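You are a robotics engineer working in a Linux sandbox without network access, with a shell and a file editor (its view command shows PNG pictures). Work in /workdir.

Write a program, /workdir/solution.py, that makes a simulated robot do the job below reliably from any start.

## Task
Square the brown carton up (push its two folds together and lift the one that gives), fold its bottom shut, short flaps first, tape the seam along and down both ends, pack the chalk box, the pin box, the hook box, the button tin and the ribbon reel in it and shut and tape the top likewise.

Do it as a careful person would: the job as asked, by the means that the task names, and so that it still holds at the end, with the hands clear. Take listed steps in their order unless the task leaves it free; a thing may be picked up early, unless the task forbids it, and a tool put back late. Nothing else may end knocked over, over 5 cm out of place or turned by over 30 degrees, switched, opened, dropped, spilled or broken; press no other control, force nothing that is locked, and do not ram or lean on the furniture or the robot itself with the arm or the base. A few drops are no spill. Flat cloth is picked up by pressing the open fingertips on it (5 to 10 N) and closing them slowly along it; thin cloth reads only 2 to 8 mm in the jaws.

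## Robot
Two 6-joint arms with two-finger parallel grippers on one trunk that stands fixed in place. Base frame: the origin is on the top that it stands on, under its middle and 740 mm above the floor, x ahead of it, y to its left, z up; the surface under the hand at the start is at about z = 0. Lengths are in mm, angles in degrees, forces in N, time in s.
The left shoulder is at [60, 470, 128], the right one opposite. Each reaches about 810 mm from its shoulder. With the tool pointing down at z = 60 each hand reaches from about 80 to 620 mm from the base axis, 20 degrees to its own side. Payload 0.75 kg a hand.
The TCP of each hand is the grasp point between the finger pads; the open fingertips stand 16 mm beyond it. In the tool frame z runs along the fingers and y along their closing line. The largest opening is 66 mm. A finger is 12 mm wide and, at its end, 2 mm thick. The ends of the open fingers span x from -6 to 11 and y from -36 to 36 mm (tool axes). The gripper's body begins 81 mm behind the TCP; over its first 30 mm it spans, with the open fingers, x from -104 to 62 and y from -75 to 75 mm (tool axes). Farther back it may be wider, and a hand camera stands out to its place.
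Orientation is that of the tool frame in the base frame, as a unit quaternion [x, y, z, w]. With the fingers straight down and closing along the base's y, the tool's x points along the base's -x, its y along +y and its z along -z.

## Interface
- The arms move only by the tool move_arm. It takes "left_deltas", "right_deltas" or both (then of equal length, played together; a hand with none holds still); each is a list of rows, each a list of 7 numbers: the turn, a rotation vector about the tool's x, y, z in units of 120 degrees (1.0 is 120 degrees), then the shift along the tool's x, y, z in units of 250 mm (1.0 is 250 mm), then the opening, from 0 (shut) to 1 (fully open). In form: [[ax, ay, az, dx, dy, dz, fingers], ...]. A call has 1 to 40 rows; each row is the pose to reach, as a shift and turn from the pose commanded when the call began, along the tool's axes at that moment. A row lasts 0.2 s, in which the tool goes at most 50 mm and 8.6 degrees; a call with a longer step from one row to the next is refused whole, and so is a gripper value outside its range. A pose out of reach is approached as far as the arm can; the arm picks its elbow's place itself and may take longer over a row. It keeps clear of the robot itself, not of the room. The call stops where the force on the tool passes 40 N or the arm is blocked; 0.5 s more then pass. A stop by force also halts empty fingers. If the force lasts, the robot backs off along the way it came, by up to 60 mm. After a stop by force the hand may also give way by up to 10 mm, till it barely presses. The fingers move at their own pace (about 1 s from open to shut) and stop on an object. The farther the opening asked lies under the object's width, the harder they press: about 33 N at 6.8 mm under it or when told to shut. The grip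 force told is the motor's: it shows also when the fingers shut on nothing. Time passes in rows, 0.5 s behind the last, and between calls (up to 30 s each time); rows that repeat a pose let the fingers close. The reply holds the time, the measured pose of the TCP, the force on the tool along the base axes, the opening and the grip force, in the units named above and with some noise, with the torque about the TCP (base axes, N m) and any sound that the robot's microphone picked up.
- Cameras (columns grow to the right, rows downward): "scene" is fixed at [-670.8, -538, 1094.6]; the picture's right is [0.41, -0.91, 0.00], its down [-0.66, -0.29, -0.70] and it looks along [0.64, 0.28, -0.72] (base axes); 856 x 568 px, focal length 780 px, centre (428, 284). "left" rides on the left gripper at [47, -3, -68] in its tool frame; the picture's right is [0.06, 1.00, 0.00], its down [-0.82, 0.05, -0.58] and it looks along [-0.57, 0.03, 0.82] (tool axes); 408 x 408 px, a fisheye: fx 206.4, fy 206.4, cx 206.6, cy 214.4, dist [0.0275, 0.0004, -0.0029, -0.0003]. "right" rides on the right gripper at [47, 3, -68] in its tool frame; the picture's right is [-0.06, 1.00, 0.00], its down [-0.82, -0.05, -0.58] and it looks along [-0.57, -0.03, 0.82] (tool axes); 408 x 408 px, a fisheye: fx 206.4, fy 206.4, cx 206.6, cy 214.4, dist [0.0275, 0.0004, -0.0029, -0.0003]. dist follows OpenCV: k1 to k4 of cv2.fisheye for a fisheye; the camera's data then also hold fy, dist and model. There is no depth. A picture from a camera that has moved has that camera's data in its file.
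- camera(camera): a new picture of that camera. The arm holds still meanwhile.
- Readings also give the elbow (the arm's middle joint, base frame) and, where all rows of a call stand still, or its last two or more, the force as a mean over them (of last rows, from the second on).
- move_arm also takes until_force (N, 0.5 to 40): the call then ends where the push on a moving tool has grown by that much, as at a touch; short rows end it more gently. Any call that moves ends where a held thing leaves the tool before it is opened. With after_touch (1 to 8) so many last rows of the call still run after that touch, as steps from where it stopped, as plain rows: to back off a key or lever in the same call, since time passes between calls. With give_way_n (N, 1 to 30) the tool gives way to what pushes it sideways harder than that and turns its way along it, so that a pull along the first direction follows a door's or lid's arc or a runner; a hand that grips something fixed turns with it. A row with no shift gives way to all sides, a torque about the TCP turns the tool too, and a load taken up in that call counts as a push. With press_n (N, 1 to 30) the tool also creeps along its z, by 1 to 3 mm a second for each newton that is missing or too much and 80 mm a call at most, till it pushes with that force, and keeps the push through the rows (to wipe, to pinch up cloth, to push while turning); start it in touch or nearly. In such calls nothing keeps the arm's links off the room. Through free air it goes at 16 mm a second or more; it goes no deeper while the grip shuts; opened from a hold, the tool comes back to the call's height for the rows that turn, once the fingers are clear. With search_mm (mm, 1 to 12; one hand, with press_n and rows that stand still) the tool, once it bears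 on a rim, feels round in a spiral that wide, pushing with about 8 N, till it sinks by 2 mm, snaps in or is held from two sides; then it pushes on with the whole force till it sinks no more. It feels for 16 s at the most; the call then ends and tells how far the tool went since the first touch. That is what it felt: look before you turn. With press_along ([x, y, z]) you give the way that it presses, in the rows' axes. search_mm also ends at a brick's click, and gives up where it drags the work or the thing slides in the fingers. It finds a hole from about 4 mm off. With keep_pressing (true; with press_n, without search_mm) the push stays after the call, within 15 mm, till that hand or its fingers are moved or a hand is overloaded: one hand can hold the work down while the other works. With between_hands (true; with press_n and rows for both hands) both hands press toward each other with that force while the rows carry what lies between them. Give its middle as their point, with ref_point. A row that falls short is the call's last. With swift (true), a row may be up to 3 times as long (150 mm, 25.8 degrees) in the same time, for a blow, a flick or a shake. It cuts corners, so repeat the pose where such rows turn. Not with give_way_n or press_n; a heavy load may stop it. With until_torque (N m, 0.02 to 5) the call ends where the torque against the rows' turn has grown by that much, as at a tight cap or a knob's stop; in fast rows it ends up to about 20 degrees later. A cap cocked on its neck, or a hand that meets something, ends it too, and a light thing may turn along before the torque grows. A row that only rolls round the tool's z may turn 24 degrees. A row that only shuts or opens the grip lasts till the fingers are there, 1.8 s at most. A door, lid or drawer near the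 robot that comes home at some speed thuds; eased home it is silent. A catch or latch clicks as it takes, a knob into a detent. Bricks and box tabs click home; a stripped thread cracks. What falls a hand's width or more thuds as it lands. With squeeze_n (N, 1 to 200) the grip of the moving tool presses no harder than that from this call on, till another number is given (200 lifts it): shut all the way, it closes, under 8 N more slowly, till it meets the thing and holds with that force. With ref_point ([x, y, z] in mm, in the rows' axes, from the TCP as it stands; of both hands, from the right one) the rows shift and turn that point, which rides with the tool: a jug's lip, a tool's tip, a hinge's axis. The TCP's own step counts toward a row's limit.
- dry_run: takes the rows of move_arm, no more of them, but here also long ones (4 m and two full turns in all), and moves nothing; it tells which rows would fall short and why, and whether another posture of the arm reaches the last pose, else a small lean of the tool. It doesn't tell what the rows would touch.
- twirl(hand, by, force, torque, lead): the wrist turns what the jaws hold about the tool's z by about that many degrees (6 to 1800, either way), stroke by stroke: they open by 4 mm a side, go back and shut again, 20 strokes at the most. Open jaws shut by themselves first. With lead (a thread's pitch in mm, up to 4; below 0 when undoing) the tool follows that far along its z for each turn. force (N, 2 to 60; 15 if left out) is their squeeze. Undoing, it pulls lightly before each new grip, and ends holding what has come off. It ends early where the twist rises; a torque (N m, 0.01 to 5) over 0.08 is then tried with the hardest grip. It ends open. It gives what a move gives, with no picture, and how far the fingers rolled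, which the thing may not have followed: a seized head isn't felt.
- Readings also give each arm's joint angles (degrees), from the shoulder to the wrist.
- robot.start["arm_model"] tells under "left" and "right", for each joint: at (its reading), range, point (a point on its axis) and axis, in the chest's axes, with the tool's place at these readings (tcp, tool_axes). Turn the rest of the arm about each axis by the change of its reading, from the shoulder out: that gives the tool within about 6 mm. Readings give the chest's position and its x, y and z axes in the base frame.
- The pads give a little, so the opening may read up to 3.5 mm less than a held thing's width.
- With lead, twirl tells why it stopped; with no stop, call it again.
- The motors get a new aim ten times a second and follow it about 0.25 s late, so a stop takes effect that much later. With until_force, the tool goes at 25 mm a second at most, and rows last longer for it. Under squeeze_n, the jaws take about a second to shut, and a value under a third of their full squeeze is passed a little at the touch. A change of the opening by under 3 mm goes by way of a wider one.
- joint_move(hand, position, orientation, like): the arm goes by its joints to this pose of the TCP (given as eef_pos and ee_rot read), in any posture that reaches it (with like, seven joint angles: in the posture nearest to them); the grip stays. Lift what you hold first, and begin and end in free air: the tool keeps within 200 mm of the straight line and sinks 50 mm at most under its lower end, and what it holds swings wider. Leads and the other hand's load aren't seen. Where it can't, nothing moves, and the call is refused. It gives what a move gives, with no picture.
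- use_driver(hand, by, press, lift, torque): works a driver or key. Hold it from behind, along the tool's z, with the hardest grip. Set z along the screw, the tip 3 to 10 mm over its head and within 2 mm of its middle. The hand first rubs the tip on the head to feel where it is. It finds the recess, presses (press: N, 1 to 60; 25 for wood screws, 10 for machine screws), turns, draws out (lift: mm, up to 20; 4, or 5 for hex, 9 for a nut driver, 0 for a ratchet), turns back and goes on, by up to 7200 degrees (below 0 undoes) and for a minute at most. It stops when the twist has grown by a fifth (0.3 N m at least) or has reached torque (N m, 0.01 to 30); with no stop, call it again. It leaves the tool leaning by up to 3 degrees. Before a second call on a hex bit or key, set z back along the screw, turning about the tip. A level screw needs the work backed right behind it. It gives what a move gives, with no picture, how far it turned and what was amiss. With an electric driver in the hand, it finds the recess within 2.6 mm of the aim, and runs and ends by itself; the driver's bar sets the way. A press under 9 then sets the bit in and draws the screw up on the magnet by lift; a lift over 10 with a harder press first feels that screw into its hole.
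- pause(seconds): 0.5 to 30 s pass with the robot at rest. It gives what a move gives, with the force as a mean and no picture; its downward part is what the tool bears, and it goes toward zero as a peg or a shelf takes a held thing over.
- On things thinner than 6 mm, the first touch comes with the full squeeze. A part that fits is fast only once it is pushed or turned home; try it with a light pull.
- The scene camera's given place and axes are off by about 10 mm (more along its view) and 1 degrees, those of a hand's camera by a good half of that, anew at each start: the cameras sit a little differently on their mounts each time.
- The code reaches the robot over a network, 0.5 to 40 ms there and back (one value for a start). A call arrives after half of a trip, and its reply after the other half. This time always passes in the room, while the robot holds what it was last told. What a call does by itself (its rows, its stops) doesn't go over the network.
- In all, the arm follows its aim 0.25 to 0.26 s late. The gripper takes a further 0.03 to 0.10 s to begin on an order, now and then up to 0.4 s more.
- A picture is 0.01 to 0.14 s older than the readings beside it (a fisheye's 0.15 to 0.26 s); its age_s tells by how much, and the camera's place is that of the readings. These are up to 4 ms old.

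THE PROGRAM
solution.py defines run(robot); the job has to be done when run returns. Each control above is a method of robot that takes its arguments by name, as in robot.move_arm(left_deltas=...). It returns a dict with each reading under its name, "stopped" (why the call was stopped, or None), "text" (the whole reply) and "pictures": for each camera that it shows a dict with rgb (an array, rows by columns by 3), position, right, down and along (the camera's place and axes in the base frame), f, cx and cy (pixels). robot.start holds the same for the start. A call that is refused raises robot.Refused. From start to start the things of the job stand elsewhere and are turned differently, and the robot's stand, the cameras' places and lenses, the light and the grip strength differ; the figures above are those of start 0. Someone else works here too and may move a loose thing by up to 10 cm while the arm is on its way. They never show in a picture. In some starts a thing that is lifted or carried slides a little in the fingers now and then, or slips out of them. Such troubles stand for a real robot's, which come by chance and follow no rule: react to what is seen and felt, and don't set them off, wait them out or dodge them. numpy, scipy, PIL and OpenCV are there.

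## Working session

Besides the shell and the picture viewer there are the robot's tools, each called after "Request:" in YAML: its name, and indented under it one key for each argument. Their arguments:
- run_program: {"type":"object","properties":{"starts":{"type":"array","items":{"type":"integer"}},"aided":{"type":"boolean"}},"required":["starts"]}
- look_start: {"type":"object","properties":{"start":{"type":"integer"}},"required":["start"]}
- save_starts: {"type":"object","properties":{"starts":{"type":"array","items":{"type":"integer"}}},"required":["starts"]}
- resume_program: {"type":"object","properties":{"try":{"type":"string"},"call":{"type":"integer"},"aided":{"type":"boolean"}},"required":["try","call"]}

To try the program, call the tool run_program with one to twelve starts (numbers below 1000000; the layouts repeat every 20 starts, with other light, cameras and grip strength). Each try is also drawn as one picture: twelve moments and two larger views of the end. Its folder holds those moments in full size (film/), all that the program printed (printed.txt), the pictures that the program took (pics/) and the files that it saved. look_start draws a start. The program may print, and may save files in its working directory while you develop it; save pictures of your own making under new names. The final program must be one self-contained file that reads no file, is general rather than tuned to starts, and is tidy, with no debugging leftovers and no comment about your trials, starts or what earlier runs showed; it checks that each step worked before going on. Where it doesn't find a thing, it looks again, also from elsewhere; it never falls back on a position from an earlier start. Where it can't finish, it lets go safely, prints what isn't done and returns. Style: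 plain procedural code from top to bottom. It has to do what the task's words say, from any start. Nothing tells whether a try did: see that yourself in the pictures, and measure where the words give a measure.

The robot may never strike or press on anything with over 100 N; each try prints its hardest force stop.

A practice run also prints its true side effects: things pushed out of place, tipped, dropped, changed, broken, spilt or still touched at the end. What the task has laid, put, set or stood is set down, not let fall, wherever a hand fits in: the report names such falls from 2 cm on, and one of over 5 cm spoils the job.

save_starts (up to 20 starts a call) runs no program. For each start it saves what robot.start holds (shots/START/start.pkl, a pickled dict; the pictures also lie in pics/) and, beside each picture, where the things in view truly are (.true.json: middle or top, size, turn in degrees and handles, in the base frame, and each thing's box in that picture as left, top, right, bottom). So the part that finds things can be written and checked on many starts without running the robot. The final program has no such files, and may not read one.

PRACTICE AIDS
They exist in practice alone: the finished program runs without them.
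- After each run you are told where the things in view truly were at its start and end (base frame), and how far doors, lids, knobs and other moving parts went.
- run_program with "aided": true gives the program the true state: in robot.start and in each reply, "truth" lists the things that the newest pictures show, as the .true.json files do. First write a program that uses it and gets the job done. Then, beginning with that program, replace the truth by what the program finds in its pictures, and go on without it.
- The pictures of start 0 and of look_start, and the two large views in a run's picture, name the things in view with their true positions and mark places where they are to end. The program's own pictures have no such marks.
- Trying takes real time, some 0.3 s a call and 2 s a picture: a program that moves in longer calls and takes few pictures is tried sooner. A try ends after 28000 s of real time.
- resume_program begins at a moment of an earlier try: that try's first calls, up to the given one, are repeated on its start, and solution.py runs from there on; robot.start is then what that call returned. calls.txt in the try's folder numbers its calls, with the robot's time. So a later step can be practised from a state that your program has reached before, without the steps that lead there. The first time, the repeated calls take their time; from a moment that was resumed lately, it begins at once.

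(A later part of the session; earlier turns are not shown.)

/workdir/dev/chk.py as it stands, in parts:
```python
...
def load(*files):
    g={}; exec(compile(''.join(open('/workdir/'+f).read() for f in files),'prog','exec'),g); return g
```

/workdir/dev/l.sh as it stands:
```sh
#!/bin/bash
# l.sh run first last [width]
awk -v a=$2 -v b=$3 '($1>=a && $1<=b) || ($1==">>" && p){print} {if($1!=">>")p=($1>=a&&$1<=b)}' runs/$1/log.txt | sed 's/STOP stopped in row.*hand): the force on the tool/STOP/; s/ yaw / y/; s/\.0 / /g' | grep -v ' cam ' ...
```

```bash
cd /workdir && export OMP_NUM_THREADS=1; dev/l.sh 065_start38 247 275 230; cat dev/c1.py; sed -n 1,80p dev/chk.py
```

```text
>>   247 grip m0.80 val -2,2 roller 147,32,108 err 1,-1,2 roller err 0,-2,3
248  t446 r -2,-93,307 e 1,-2,6 F 0,0,1 w23 | c 206,-30,121 y15 v 0,0,-100 bB=90 fB=90 fT=-7 lW=92 rB=90  heard: rip, rip, rip, rip, rip, rip
249  t450 r -60,-110,273 e 0,-4,-2 F -1,0,-2 w22 | c 206,-30,121 y15 v 0,0,-100 bB=90 fB=90 fT=-7 lW=92 rB=90  heard: rip
250  t453 r -27,-97,282 e -17,-4,-13 F -7,-1,-6 w23 | c 206,-30,121 y15 v 0,0,-100 bB=90 fB=90 fT=-7 lW=92 rB=90  heard: rip
251  t455 r -24,-98,277 e -15,-5,-2 F -7,-1,-1 w23 | c 206,-30,121 y15 v 0,0,-100 bB=90 fB=90 fT=-7 lW=92 rB=90  heard: rip
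252  t456 r -25,-97,267 e -15,-4,0 F -6,-3,-2 w23 | c 206,-30,121 y15 v 0,0,-100 bB=90 fB=90 fT=-7 lW=92 rB=90  
253  t457 r -15,-94,266 e -14,-4,-13 F -6,-1,-6 w23 | c 206,-30,121 y16 v 0,0,-100 bB=90 fB=90 fT=-7 lW=92 rB=90  
254  t458 r -6,-92,274 e -14,-4,-14 F -5,-2,-6 w23 | c 206,-30,121 y16 v 0,0,-100 bB=90 fB=90 fT=-7 lW=92 rB=90  heard: snap
255  t460 r 4,-88,282 e -14,-4,-14 F -6,-1,-7 w23 | c 206,-30,121 y16 v 0,0,-100 bB=90 fB=90 fT=-7 lW=92 rB=90  
256  t461 r -31,-116,286 e 0,-3,-10 F 0,0,-5 w22 | c 206,-30,121 y16 v 0,0,-100 bB=90 fB=90 fT=-7 lW=92 rB=90  
257  t464 r -18,-185,376 e -5,-4,-10 F 0,0,-7 w22 | c 206,-30,121 y16 v 0,0,-100 bB=90 fB=90 fT=-7 lW=92 rB=90  
258  t465 l 254,91,255 e 2,6,-7 F -1,2,-1 w30 | c 204,-22,122 y16 v 0,0,-100 bB=90 fB=90 lW=92 rB=90  
259  t467 r 62,-289,400 e -25,22,-6 F 0,0,-5 w22 | c 204,-22,122 y16 v 0,0,-100 bB=90 fB=90 lW=92 rB=90  right hand out of reach, approached as far as the arm can: row 5 (row 5: joint 1 at its end (1 is at the shoulder); short by 
261 put_gun t476 r 205,-643,251 e 1,0,-6 F 1,-2,-3 w22 | c 204,-22,122 y15 v 0,0,-100 bB=90 fB=90 lB=90 lW=92 rB=90  
262 put_gun t477 r 142,-654,213 e 0,4,-6 F -1,-2,-4 w22 | c 204,-22,122 y15 v 0,0,-100 bB=90 fB=90 lB=90 lW=92 rB=90  
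263 put_gun t479 r 143,-652,95 e 1,6,-4 F 0,0,-3 w22 | c 204,-22,122 y15 v 0,0,-100 bB=90 fB=90 lB=90 lW=92 rB=90  
264 put_gun t480 r 144,-653,96 e 2,5,-3 F 0,2,-4 w22 | c 204,-22,122 y15 v 0,0,-100 bB=90 fB=90 lB=90 lW=92 rB=90  
265 put_gun t483 r 144,-659,31 e 2,0,2 F -2,1,1 w22 | c 204,-22,122 y15 v 0,0,-100 bB=90 fB=90 lB=90 lW=92 rB=90  
266 put_gun t484 r 144,-658,29 e 2,0,0 F 2,0,4 w22 | c 204,-22,122 y15 v 0,0,-100 bB=90 fB=90 lB=90 lW=92 rB=90  
267 put_gun t486 r 144,-658,29 e 2,0,0 F 0,0,0 w54 | c 204,-22,122 y15 v 0,0,-100 bB=90 fB=90 lB=90 lW=92 rB=90  
268 put_gun t487 r 142,-656,143 e 0,2,-6 F -1,0,-3 w54 | c 204,-22,122 y15 v 0,0,-100 bB=90 fB=90 lB=90 lW=92 rB=90  
269 see_carton t496 l 209,129,389 e 6,4,-11 F 1,0,-1 w66 | r 205,-167,400 e 5,-2,-1 F 1,0,2 w66 | c 204,-22,122 y15 v 0,0,-100 bB=90 fB=90 lB=90 lW=92 rB=90  
>>   271 see carton err 0,0,1 m0.68 pics 2 val -1,84,85,92,92 true 2 90 90 90 90
272 turn_over t502 l 181,93,191 e 3,2,-8 F 2,-2,-1 w0 | r 238,-138,199 e 3,-2,1 F 0,0,1 w66 | c 204,-22,122 y16 v 0,0,-100 bB=90 fB=90 lB=90 lW=92 rB=90  
273 turn_over t503 l 181,89,104 e 0,4,-4 F 0,3,1 w0 | r 236,-134,108 e 2,-5,-1 F -1,-1,1 w66 | c 204,-22,122 y16 v 0,0,-100 bB=90 fB=90 lB=90 lW=92 rB=90  
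274 turn_over t504 l 180,84,105 e 0,0,-4 F 0,2,-2 w0 | r 232,-129,107 e -1,0,-2 F -2,-2,0 w66 | c 204,-22,122 y16 v 0,0,-100 bB=90 fB=90 lB=90 lW=92 rB=90  
275 turn_over t506 l 187,67,109 e 0,4,0 F -6,26,10 w0 | r 232,-116,106 e 5,-9,-3 F -4,-25,9 w66 | c 207,-24,121 y17 v 0,0,-100 bB=90 fB=90 lB=90 lW=92 rB=90  
import sys; sys.path.insert(0,'/workdir/dev')
import chk,numpy as np,inspect
from lay import truth,R2
def setup(s,DROOP=38,**over):
    g=chk.load('src/p1.py','src/p2.py','src/p3.py'); g.update(over); f=chk.Fake(); f.force={'left':[0,0,14],'right':[0,0,12]}; g['connect'](f); Pose=g['Pose']; placed=g['placed']; Z=g['Z']
    f.dry_run=lambda **k:{'text':''}
    T=truth(s); W=type('W',(),{})()
    if 'trimmings board' in T: b=T['trimmings board']; W.board=placed(*b['centre'][:2],b['yaw'])
    else:
        yaw=T['chalk box']['yaw']; P=np.array([T[n]['centre'][:2] for n in g['ITEMS']])@R2(yaw); W.board=placed(*(R2(yaw)@((P.max(0)+P.min(0))/2)),yaw)
    W.rel={n:Pose(W.board.R.T@(np.array(T[n]['centre'][:2]+[12])-W.board.p),W.board.R.T@g['turn'](Z,T[n]['yaw'])) for n in g['ITEMS']}
    t=T['brown carton inside']; W.sleeve=placed(*(np.array(t['top'][:2])+R2(t['yaw'])@[0,40]),t['yaw']); W.angle=2
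    t=T.get('red tape gun',dict(handles=[[60,-680]],yaw=0)); W.gun=placed(*t['handles'][0][:2],t['yaw'])
    Fit=g['Fit']; g['look']=lambda h:None; g['arm_errors']=lambda v:(g['rig'].error,np.ones(2000,bool))
    g['fit_board']=lambda *a:Fit(W.board,[],1)
    g['fit_item']=lambda v,n,near,reach:Fit(Pose(W.board.p+W.board.R@W.rel[n].p,W.board.R@W.rel[n].R),[],1) if reach>20 else Fit(near,[],1)
    g['fit_sleeve']=lambda v,near,r,s,angles:Fit(near,[89],1) if angles[0]>50 else Fit(W.sleeve,[2],1)
    g['fit_carton']=lambda v,near,r,s,m,fl,*a:Fit(near,np.r_[0,fl],1); g['fit_gun']=lambda *a:Fit(W.gun,[],1)
    def wrap(name,after=None,before=None):
        fn=g[name]
        def w(*a,**k):
            old=f.label; f.label=name+(':'+a[0] if name in('pick','place') else '')+('^' if getattr(W,'top',0) and 'p' != name[0] else '')
            if before: before(*a)
            r=fn(*a,**k); f.label=old
            if after: after(*a)
            return r
        g[name]=w
    def dragged(hand,spot,side,way,*_):
        if hand=='left': W.board=way[-1]; W.slides=getattr(W,'slides',0)+1
        elif spot[2]>30: W.gun=way[-1]
        else: W.sleeve=way[-1]
    wrap('slide',dragged); wrap('drag',lambda w,f_:setattr(W,'sleeve',g['SQUARING']) if len(w)==2 else 0); wrap('pick',lambda n,*a:W.rel.pop(n))
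    k=np.radians(DROOP); ah=np.array([np.cos(k),0,np.sin(k)]); Rg=np.column_stack([ah,[0,-1,0],np.cross(ah,[0,-1,0])])
    g['fit_grip']=lambda *a:Fit(Pose(Rg@[-50,0,-29],Rg),[],1)
    wrap('take_gun',lambda:f.extra.update(right=(chk.GUN-[50,0,0])@Rg.T)); wrap('put_gun',lambda *a:f.extra.clear())
    wrap('turn_over',lambda *a:setattr(W,'top',1))
    def sq(u,st,force):
        g['move'](right=g['shifted'](g['rig'].aim['right'],-u*32)); return True
    g['lift_fold']=lambda f:g['nudge']('right',Z*40) or True
    g['press_down']=lambda h,f:g['nudge'](h,-Z*5)
    g['squeeze_folds']=sq; g['print']=lambda *a:0
    for n in 'calibrate see_goods see_sleeve see_carton see_gun open_sleeve overbend push_past_pole stand_on_top fold_short_flaps spread_long_flaps bring_to_work fold_long_flaps hold_long_flaps tape_seam clear_carton place'.split(): wrap(n)
    return g,f,W
if __name__=='__main__':
    g,f,W=setup(*map(int,sys.argv[1:]))
    try: g['run'](f)
    finally: chk.report(f,True); print(f.calls,f.rep()['time_s'],W.slides)
"""kinematic stand-in with obstacle clearances. use: import chk; g=chk.load(); chk.start(g); call steps; chk.report()"""
import sys,pickle,numpy as np,runpy
sys.path.insert(0,'/workdir/dev')
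from col import handpts,box,Rot,rot,unit,ik,LO,HI,shoulder,L3
from lay import truth
from scipy.spatial import cKDTree
LEAF=[(np.array(t['centre'][:2]),t['yaw']) for t in (truth(s)['carton leaflet'] for s in range(20))]
WHICH=[7,15,6,8,0]
def leaf(P,which=WHICH):
    P=P[(P[:,0]>250)&(P[:,1]<0)&(P[:,2]<320)]
    best=99
    if not len(P): return best
    for s in which:
        c,yaw=LEAF[s]; R=rot([0,0,1],yaw)[:2,:2]; q=(P[:,:2]-c)@R; z=P[:,2]
        d=np.stack([np.abs(q[:,0])-210,(np.abs(q[:,1])-96.5+0.364*z)*0.94,z-265],1)
        best=min(best,(np.linalg.norm(np.maximum(d,0),axis=1)+np.minimum(d.max(1),0)).min())
    return best
def seg(P,a,b):
    t=np.clip((P-a)@(b-a)/((b-a)@(b-a)),0,1); return np.linalg.norm(P-a-t[:,None]*(b-a),axis=1)
def pole(P):
    return min((seg(P,np.array([8,18,85.]),np.array([-150,18,570.]))-23).min(),np.hypot(np.maximum(r-48,0),np.maximum(P[:,2]-64,0)).min(),np.hypot(np.maximum(r-33,0),np.maximum(P[:,2]-115,0)).min())
K=np.arange(0,6.28,0.8)
def tube(a,b,r):
    d=unit(b-a); e=unit(np.cross(d,[0.3,0.5,0.8])); f=np.cross(d,e)
    return (np.linspace(a,b,16)[:,None]+r*(np.outer(np.cos(K),e)+np.outer(np.sin(K),f))).reshape(-1,3)
def disc(c,r,z0,z1): return np.array([[c[0]+r*np.cos(k),c[1]+r*np.sin(k),z] for k in np.arange(0,6.28,0.2) for z in np.linspace(z0,z1,5)])
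GUN=np.vstack([box((-60,70),(-12,12),(-12,12)),disc((131,26.5),53,-25,25),disc((236,-34),11.5,-27,27),box((70,225),(-30,0),(-29,29))])
import functools
hp=functools.cache(handpts)
class Fake:
    class Refused(Exception): pass
    def __init__(s):
        D=np.diag([-1.,1,-1]); s.p={'left':(np.array([395.,470,225]),D),'right':(np.array([299.,-453,230]),D)}; s.g={'left':66,'right':66}
        s.force={'left':[0,0,0],'right':[0,0,0]}; s.extra={}; s.label=''; s.W={}; s.rows=0; s.calls=0; s.q={}; s.start=s.rep(); s.obst={}; s.fine=2
    def rep(s,stopped=None):
        r=dict(stopped=stopped,text='',time_s=s.rows*0.2+s.calls*0.5,pictures={c:dict(right=[1,0,0],down=[0,1,0],along=[0,0,1],position=[0,0,0]) for c in('scene','left','right')})
        for h,(p,R) in s.p.items():
            q=ik(h,p,R); q=np.zeros(6) if q is None else q
            r.update({h+'_eef_pos':list(p),h+'_ee_rot':list(Rot.from_matrix(R).as_quat()),h+'_width':s.g[h],h+'_contact_force':s.force[h],h+'_mean force':s.force[h],h+'_joint angles':list(q[:2])+[0]+list(q[2:])})
        return r
    def camera(s,camera): return s.rep()
    def pause(s,seconds): s.rows+=seconds*5; return s.rep()
    def note(s,k,v,h):
        w=s.W.setdefault(s.label,{})
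        if v<w.get(k,(999,))[0]: w[k]=(v,h[0],s.calls,np.round(s.p[h][0]).astype(int).tolist())
    def check(s,moved):
        A={}
        for h,(p,R) in s.p.items():
            H=hp(round(s.g[h]))
            if h in s.extra: H=np.vstack([H,s.extra[h]])
            H=p+H@R.T; q=ik(h,p,R); sg=-1 if h=='left' else 1
            span=np.linalg.norm(p-R[:,2]*L3-shoulder(h)); A[h]=H
            if h in moved: s.note('reach',600-span,h)
            if q is None: continue
            e=shoulder(h)+rot([0,0,1],sg*q[0])@rot([0,1,0],q[1])@[60,0,300]; A[h]=np.vstack([H,tube(e,p-R[:,2]*L3,32)])
            if h not in moved: continue
            m=np.minimum(q-LO,HI-q); s.note('q%d'%(1,2,4,5,6,7)[m.argmin()],m.min(),h); s.note('sing',q[4],h)
            if h in s.q and np.abs(q-s.q[h]).max()>60: s.note('JUMP',-np.abs(q-s.q[h]).max(),h)
            s.q[h]=q
            if h=='left': s.note('wall',104-300*np.sin(np.radians(-q[1]))*np.sin(np.radians(q[0]))-45*np.cos(np.radians(q[0])),h)
            s.note('pole',pole(A[h]),h); s.note('leaf',leaf(A[h]),h)
            b=shoulder(h); s.note('self',min(seg(H,b*[1,1,0],b).min()-70,seg(H,b,e).min()-40),h)
            for k,f in s.obst.items(): s.note(k,f(H,h),h)
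        s.note('hh',cKDTree(A['left']).query(A['right'],distance_upper_bound=40)[0].min(),moved[0])
    def move_arm(s,**k):
        s.calls+=1; p0=dict(s.p); moved=[h for h in s.p if h+'_deltas' in k]; n=len(k[moved[0]+'_deltas']); assert n<=40
        if 'until_force' in k: n=max(1,int(n*0.6))
        for i in range(n):
            s.rows+=1
            for h in moved:
                r=np.array(k[h+'_deltas'][i]); p,R=p0[h]; new=(p+R@r[3:6]*250,R@Rot.from_rotvec(np.radians(r[:3]*120)).as_matrix())
                assert np.linalg.norm(new[0]-s.p[h][0])<50 and np.degrees(Rot.from_matrix(new[1].T@s.p[h][1]).magnitude())<8.6,(s.label,h,i)
                s.p[h]=new; s.g[h]=r[6]*66
            if i%s.fine==0 or i==n-1: s.check(moved)
        return s.rep('as much as was asked' if 'until_force' in k else None)
LIM=dict(reach=12,wall=15,pole=20,leaf=15,self=15,hh=22,sing=15)
def report(f,full=False):
    for l,w in f.W.items():
        print(l,'; '.join(f"{k} {v[0]:.0f}"+(f" {v[1]}#{v[2]}{v[3]}" if full else v[1]) for k,v in w.items() if v[0]<LIM.get(k,10)))
```

```bash
cd /workdir && export OMP_NUM_THREADS=1; cat > dev/jump.py <<'E'
import sys,glob,pickle,numpy as np
for d in sorted(glob.glob('/workdir/runs/'+sys.argv[1]+'*/calls.pkl')):
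    try: C=pickle.load(open(d,'rb')); P=pickle.load(open(d.replace('calls','pics'),'rb'))
    except Exception as x: continue
    ev=sorted([(c['n'],c['label'],{t['name']:t for t in c['read'].get('truth',[])},c['read']) for c in C]+[(p['n'],p['label'],p['truth'],None) for p in P],key=lambda e:e[0])
    last={}; out=[]
    for n,lab,T,r in ev:
        for k,t in T.items():
            if k not in('red tape gun','trimmings board','chalk box','pin box','hook box','button tin','ribbon reel','brown carton inside','carton leaflet'): continue
            p=np.array(t.get('centre') or t.get('top'))
            if k in last and np.linalg.norm(p-last[k][0])>15:
                skip=any(s in lab or s in last[k][2] for s in('drag','slide','pick','place','tape','put_gun','take_gun')) if 'carton' not in k else not('calib' in lab or 'slide_board' in lab or 'see_' in lab and 'see_' in last[k][2])
                if not skip: out.append(f"{k} {last[k][1]}->{n} {lab} {np.round(p-last[k][0])}")
            last[k]=(p,n,lab)
        if r and r['stopped'] and 'left the' in r['stopped']: out.append(f'{n} {lab} {r["stopped"]}')
    print(d.split('/')[3],len(C),out[:5])
E
python3 dev/jump.py 0 2>&1 | cut -c1-330 | tail -50
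```

```text
045_start0 30 []
045_start11 30 []
045_start7 45 []
046_start0 55 []
046_start7 46 []
047_start0 105 []
047_start7 75 []
048_start0 110 []
048_start7 95 []
049_start0 129 []
049_start7 101 []
050_start7 15 []
051_start7 14 []
052_start7 35 []
053_start7 2 []
054_start7 11 []
055_start0 9 ['12  stopped in row 7 (right hand): the held thing left the tool; the commanded pose is now the measured one']
055_start7 75 ['hook box 11->12  [ 12.  -6. 182.]', 'hook box 12->13  [  80. -508.   59.]', 'pin box 21->22  [ -1.  -2. 184.]', 'pin box 22->23 calleft [10. 23. 65.]', 'pin box 23->24 calleft [-29.  64. -55.]']
056_start0 16 []
056_start23 16 []
056_start32 16 []
056_start38 16 []
056_start45 16 []
056_start7 20 []
057_start0 234 []
057_start11 177 []
057_start5 53 []
057_start7 82 []
058_start7 0 []
059_start7 227 []
060_start7 221 []
061_start11 230 []
061_start5 353 ['brown carton inside 411->412 see_carton [ 119.  -56. -223.]']
061_start7 222 []
062_start20 29 []
062_start22 275 ['brown carton inside 343->344 see_carton [-43.   2.   0.]']
062_start25 33 []
062_start27 230 []
062_start31 233 []
062_start33 233 []
062_start35 236 []
062_start38 221 []
063_start38 22 ['red tape gun 248->249  [-59. -35.   0.]', 'red tape gun 250->251  [-79. -20. -15.]', 'red tape gun 252->253  [-56. -15. -18.]', 'red tape gun 254->255  [-22.  -7.  -9.]', 'red tape gun 280->281  [-19.  -6.  -1.]']
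064_start38 21 ['red tape gun 247->248  [-161.  -61.  -20.]', 'red tape gun 248->249  [-52. -16. -13.]', 'red tape gun 249->250  [-15.  -5.  -2.]', 'red tape gun 251->252  [-12.  -4.  -9.]', 'red tape gun 253->254  [ -1.   1. -16.]']
065_start38 246 ['red tape gun 247->248  [-194.  -71.  -31.]', 'red tape gun 248->249  [-56. -17. -33.]', 'red tape gun 249->250  [32. 14.  2.]', 'red tape gun 255->256  [-33. -27.   8.]', 'red tape gun 256->257  [ 13. -69.  90.]']
```

```bash
cd /workdir && ls runs/055_start0 runs/062_start22; cat runs/055_start0/log.txt | cut -c1-260; cat runs/055_start0/calls.txt | cut -c1-200 | head -20; dev/l.sh 062_start22 335 346 200
```

```text
runs/055_start0:
calls.pkl
calls.txt
film
film.png
log.txt
pics
pics.pkl
printed.txt
solution.py

runs/062_start22:
calls.pkl
calls.txt
film
film.png
fits.pkl
log.txt
pics
pics.pkl
printed.txt
rig.pkl
solution.py
1 see_board t4 l 240,110,285 e 0,0,-5 F -1,3,-1 w66 | in 117,-301,79 yaw -89.0 lW=2  
2 see_board cam left in 117,-301,79 yaw -89.0 lW=2
3  t6 l 301,400,249 e 1,0,-1 F 3,-1,2 w66 | in 117,-301,79 yaw -89.0 lW=2  
4  t10 r 260,-15,115 e 2,-4,-5 F -1,-4,0 w66 | in 117,-301,79 yaw -89.0 lW=2  
5  t11 r 261,-12,70 e 3,-1,0 F 0,1,2 w66 | in 117,-301,79 yaw -89.0 lW=2  
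6  t12 r 259,-12,68 e 1,-1,-2 F 1,1,0 w66 | in 117,-301,79 yaw -89.0 lW=2  
7  cam right in 117,-301,79 yaw -89.0 lW=2
8  t14 r 259,-11,30 e 1,0,0 F -1,-3,2 w66 | in 117,-301,79 yaw -89.0 lW=2  
9  t15 r 259,-11,30 e 1,0,0 F 0,-1,3 w66 | in 117,-301,79 yaw -89.0 lW=2  
10  t17 r 258,-11,30 e 0,0,0 F 1,1,5 w44 | in 117,-301,79 yaw -89.0 lW=2  
11  cam right in 117,-301,79 yaw -89.0 lW=2
12  t19 r 258,-11,207 e 0,0,-23 F 1,2,2 w0 | in 117,-301,79 yaw -89.0 lW=2 STOP stopped in row 7 (right hand): the held thing left the tool; 
>> Traceback (most recent call last):
  File "solution.py", line 1282, in run
    if 'trial' in globals(): connect(Spy(robot)); trial()
                                                  ~~~~~^^
  File "solution.py", line 1297, in trial
    move(**{hand:G},mm=8,hold=1); settle(hand); set_jaws(hand,0,squeeze_n=30); picture(hand); nudge(hand,Z*200)
                                                                                              ~~~~~^^^^^^^^^^^^
  File "solution.py", line 236, in nudge
    return move(**{hand: shifted(rig.aim[hand], shift)}, **options)
  File "solution.py", line 208, in move
    return play(in_steps(ways, mm, deg), **options)
  File "solution.py", line 189, in play
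    raise Trouble('the arm was stopped: ' + stopped)
<run_path>.Trouble: the arm was stopped: stopped in row 7 (right hand): the held thing left the tool; the commanded pose is now the measured one

1 3.6 s move_arm
2 3.6 s camera
3 6.1 s move_arm
4 9.9 s move_arm
5 11.2 s move_arm
6 12.1 s move_arm
7 12.1 s camera
8 13.8 s move_arm
9 14.8 s move_arm
10 16.9 s move_arm
11 16.9 s camera
12 19.1 s move_arm
335 turn_over t611 l 128,-169,188 e 0,0,0 F 0,-4,1 w0 | r 323,-220,108 e 0,-2,0 F 0,0,4 w66 | c 213,-204,122 y84 v 0,0,-100 bB=13 fB=53 lB=90 lW=87 rB=90  
336 turn_over t612 l 128,-169,193 e 0,20,85 F 0,1,-1 w0 | r 323,-220,107 e 23,-4,-1 F 0,0,3 w66 | c 213,-204,122 y84 v 0,0,-100 bB=13 fB=53 lB=90 lW=87 rB=90  left hand out of reach, approached as far
337 turn_over t613 l 128,-169,193 e -44,-230,62 F 0,0,0 w0 | r 322,-220,107 e 111,-111,-23 F 0,1,-1 w66 | c 213,-204,122 y84 v 0,0,-100 bB=13 fB=53 lB=90 lW=87 rB=90  left hand out of reach, approache
338 turn_over t616 l 154,-5,140 e -17,-69,34 F -3,-4,0 w0 | r 316,-219,106 e 107,-114,0 F 3,2,-1 w66 | c 214,-202,122 y83 v 0,0,-100 bB=14 lB=90 lW=87 rB=90  left hand out of reach, approached as far 
339 turn_over t617 l 154,-3,139 e -18,-67,62 F -5,-5,0 w0 | r 314,-219,106 e 106,-114,30 F 4,2,-2 w66 | c 213,-203,121 y83 v 0,0,-100 bB=14 lB=90 lW=87 rB=90  left hand out of reach, approached as far
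340 turn_over t617 l 153,0,136 e -11,-92,56 F -2,-4,0 w0 | r 314,-220,107 e 98,-87,27 F 3,1,-2 w66 | c 212,-203,122 y83 v 0,0,-100 bB=14 lB=90 lW=87 rB=90  left hand out of reach, approached as far as
341 turn_over t618 l 153,2,139 e -9,-99,-60 F -4,-3,-1 w0 | r 332,-221,105 e 113,-80,-93 F -5,-1,2 w66 | c 212,-203,122 y83 v 0,0,-100 bB=14 lB=90 lW=87 rB=90  left hand out of reach, approached as fa
>> 333-342 turn_over t618 c 212,-203,122 y83 v 0,0,-100 bB=14 lB=90 lW=87 rB=90
343 see_carton t621 l 234,-21,258 e 23,-125,-80 F 0,0,-1 w66 | r 390,-186,84 e 191,-21,-244 F -15,-3,17 w66 | c 212,-203,122 y83 v 0,0,-100 bB=14 fB=53 lB=90 lW=87 rB=90  right hand out of reach, appr
344 see_carton t625 l 234,-21,260 e 24,-125,-78 F 0,-1,-2 w66 | r 211,-175,310 e 11,-10,-18 F 1,2,2 w66 | c 170,-200,122 y-89 v 0,0,-100 bB=18 fB=53 lB=90 lW=87 rB=90  the right forearm leant on somet
```

```bash
cd /workdir && export OMP_NUM_THREADS=1; python3 -c "
import pickle,numpy as np
s=pickle.load(open('shots/0/start.pkl','rb'))
m=s['arm_model']
for h in('left','right'):
    print(h,[ (j['range']) for j in (m[h]['joints'] if isinstance(m[h],dict) else m[h]) if 'range' in j])
C=pickle.load(open('runs/065_start38/calls.pkl','rb'))
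for c in C:
    if c['n'] in(249,257,258,259,261): print(c['n'],c['read']['right_joint angles'])
"; cat dev/v.py; cat dev/sc.py
```

```text
"""offline helpers for perception"""
import sys,pickle,glob,cv2,numpy as np,time,os
sys.path.insert(0,'/workdir/dev')
import chk
g=chk.load('src/p1.py','src/p2.py','src/p3.py'); globals().update(g)
w=open('/workdir/dev/w.py').read(); exec(w[w.index("MP={"):w.index("def cstate")]); exec(w[w.index("def tsleeve"):w.index("#ENDHELP")])
def load(run):
    """pictures of a run; sets rig.mount and rig.error"""
    E=pickle.load(open(f'/workdir/runs/{run}/pics.pkl','rb')); f=f'/workdir/runs/{run}/rig.pkl'
    if os.path.exists(f):
        m,rig.error=pickle.load(open(f,'rb')); rig.mount={h:Pose(*v) for h,v in m.items()}
    else:
        rig.error={h:np.zeros(12) for h in SHOULDER}; rig.mount={}
        for e in E[:2]:
            h=e['cam']; rig.reading=e['read']; t=pose_of(h); c=camera_pose(e['pic']); rig.mount[h]=Pose(t.R.T@(c.p-t.p),t.R.T@c.R)
    return E
def V(e): return corrected(view_of(e['pic'],e['cam']),rig.error[e['cam']])
def draw(e,view,faces,im=None,col=(0,255,0),k=2):
    if im is None: im=cv2.resize(e['pic']['rgb'][:,:,::-1],None,fx=k,fy=k,interpolation=cv2.INTER_CUBIC)
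    if len(faces):
        p,a,vis,sil=rims_from(view.p,faces)
        for u,s in zip(project(view,p[vis]),sil[vis]): cv2.circle(im,tuple(((u+0.5)*k).astype(int)),1,col if s else (255,0,255),-1)
    return im
def sheet(ims,cols,out='/tmp/s.png',crop=None):
    if crop: ims=[i[crop[0]:crop[1],crop[2]:crop[3]] for i in ims]
    ims=ims+[ims[0]*0]*(-len(ims)%cols); cv2.imwrite(out,np.vstack([np.hstack(ims[i:i+cols]) for i in range(0,len(ims),cols)]))
def I(v): return ' '.join(f'{x:5.1f}' for x in v)
def runs(pat): return sorted(f.split('/')[-2] for f in glob.glob(f'/workdir/runs/{pat}/pics.pkl'))
import sys; sys.path.insert(0,'/workdir/dev')
from v import *
# sc.py run x y z half cols size first last
run=sys.argv[1]; p=np.array([float(x) for x in sys.argv[2:5]]); half=float(sys.argv[5]); cols=int(sys.argv[6]); size=int(sys.argv[7]); a,b=int(sys.argv[8]),int(sys.argv[9]); cams=sys.argv[10] if len(sys.argv)>10 else 'scene'
ims=[]
for e in load(run):
    if not a<=e['n']<=b or e['cam'] not in cams: continue
    im=e['pic']['rgb'][:,:,::-1]
    if e['cam']=='scene':
        c=camera_pose(e['pic']); q=(p-c.p)@c.R; u=np.array([e['pic']['cx'],e['pic']['cy']])+e['pic']['f']*q[:2]/q[2]; h=int(e['pic']['f']*half/q[2])
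    else:
        w=V(e); u=project(w,p); h=min(200,int(206*np.arctan(half/np.linalg.norm(p-w.p))))
    x,y=np.clip(u.astype(int),0,[im.shape[1],im.shape[0]]); im=cv2.copyMakeBorder(im,400,400,400,400,0)[y+400-h:y+400+h,x+400-h:x+400+h]
    im=cv2.resize(im,(size,size),interpolation=cv2.INTER_CUBIC); im=(255*(im/255.)**0.65).astype(np.uint8)
    cv2.putText(im,f"{e['n']} {e['cam'][0]} {e['label'][-14:]}",(4,16),0,0.5,(0,255,255),1); ims.append(im)
sheet(ims,cols)Traceback (most recent call last):
  File "<string>", line 6, in <module>
    print(h,[ (j['range']) for j in (m[h]['joints'] if isinstance(m[h],dict) else m[h]) if 'range' in j])
                                     ~~~~^^^^^^^^^^
KeyError: 'joints'
```

```bash
cd /workdir && export OMP_NUM_THREADS=1; python3 -c "
import pickle,numpy as np
s=pickle.load(open('shots/0/start.pkl','rb'))
m=s['arm_model']
for h in('left','right'):
    print(h,[(k,v) for k,v in m[h].items() if 'range' in k] or str(m[h])[:900])
C=pickle.load(open('runs/065_start38/calls.pkl','rb'))
for c in C:
    if c['n'] in(249,257,258,259,261): print(c['n'],c['read']['right_joint angles'])
"
```

```text
left [('range', [[-175.0, 175.0], [-104.0, 70.0], [0.0, 0.0], [2.0, 178.0], [-175.0, 175.0], [-105.0, 126.0], [-175.0, 175.0]])]
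right [('range', [[-175.0, 175.0], [-104.0, 70.0], [0.0, 0.0], [2.0, 178.0], [-175.0, 175.0], [-105.0, 126.0], [-175.0, 175.0]])]
249 [134.8, -17.5, 0.0, 126.2, -80.9, 58.7, 39.4]
257 [138.0, -37.2, 0.0, 116.4, -59.5, 69.7, 14.5]
258 [138.0, -37.3, 0.0, 116.3, -59.4, 69.9, 14.5]
259 [175.1, -58.5, 0.0, 119.5, -73.0, 107.9, 13.3]
261 [-71.9, -21.8, 0.0, 111.8, 24.3, 100.3, 48.0]
```

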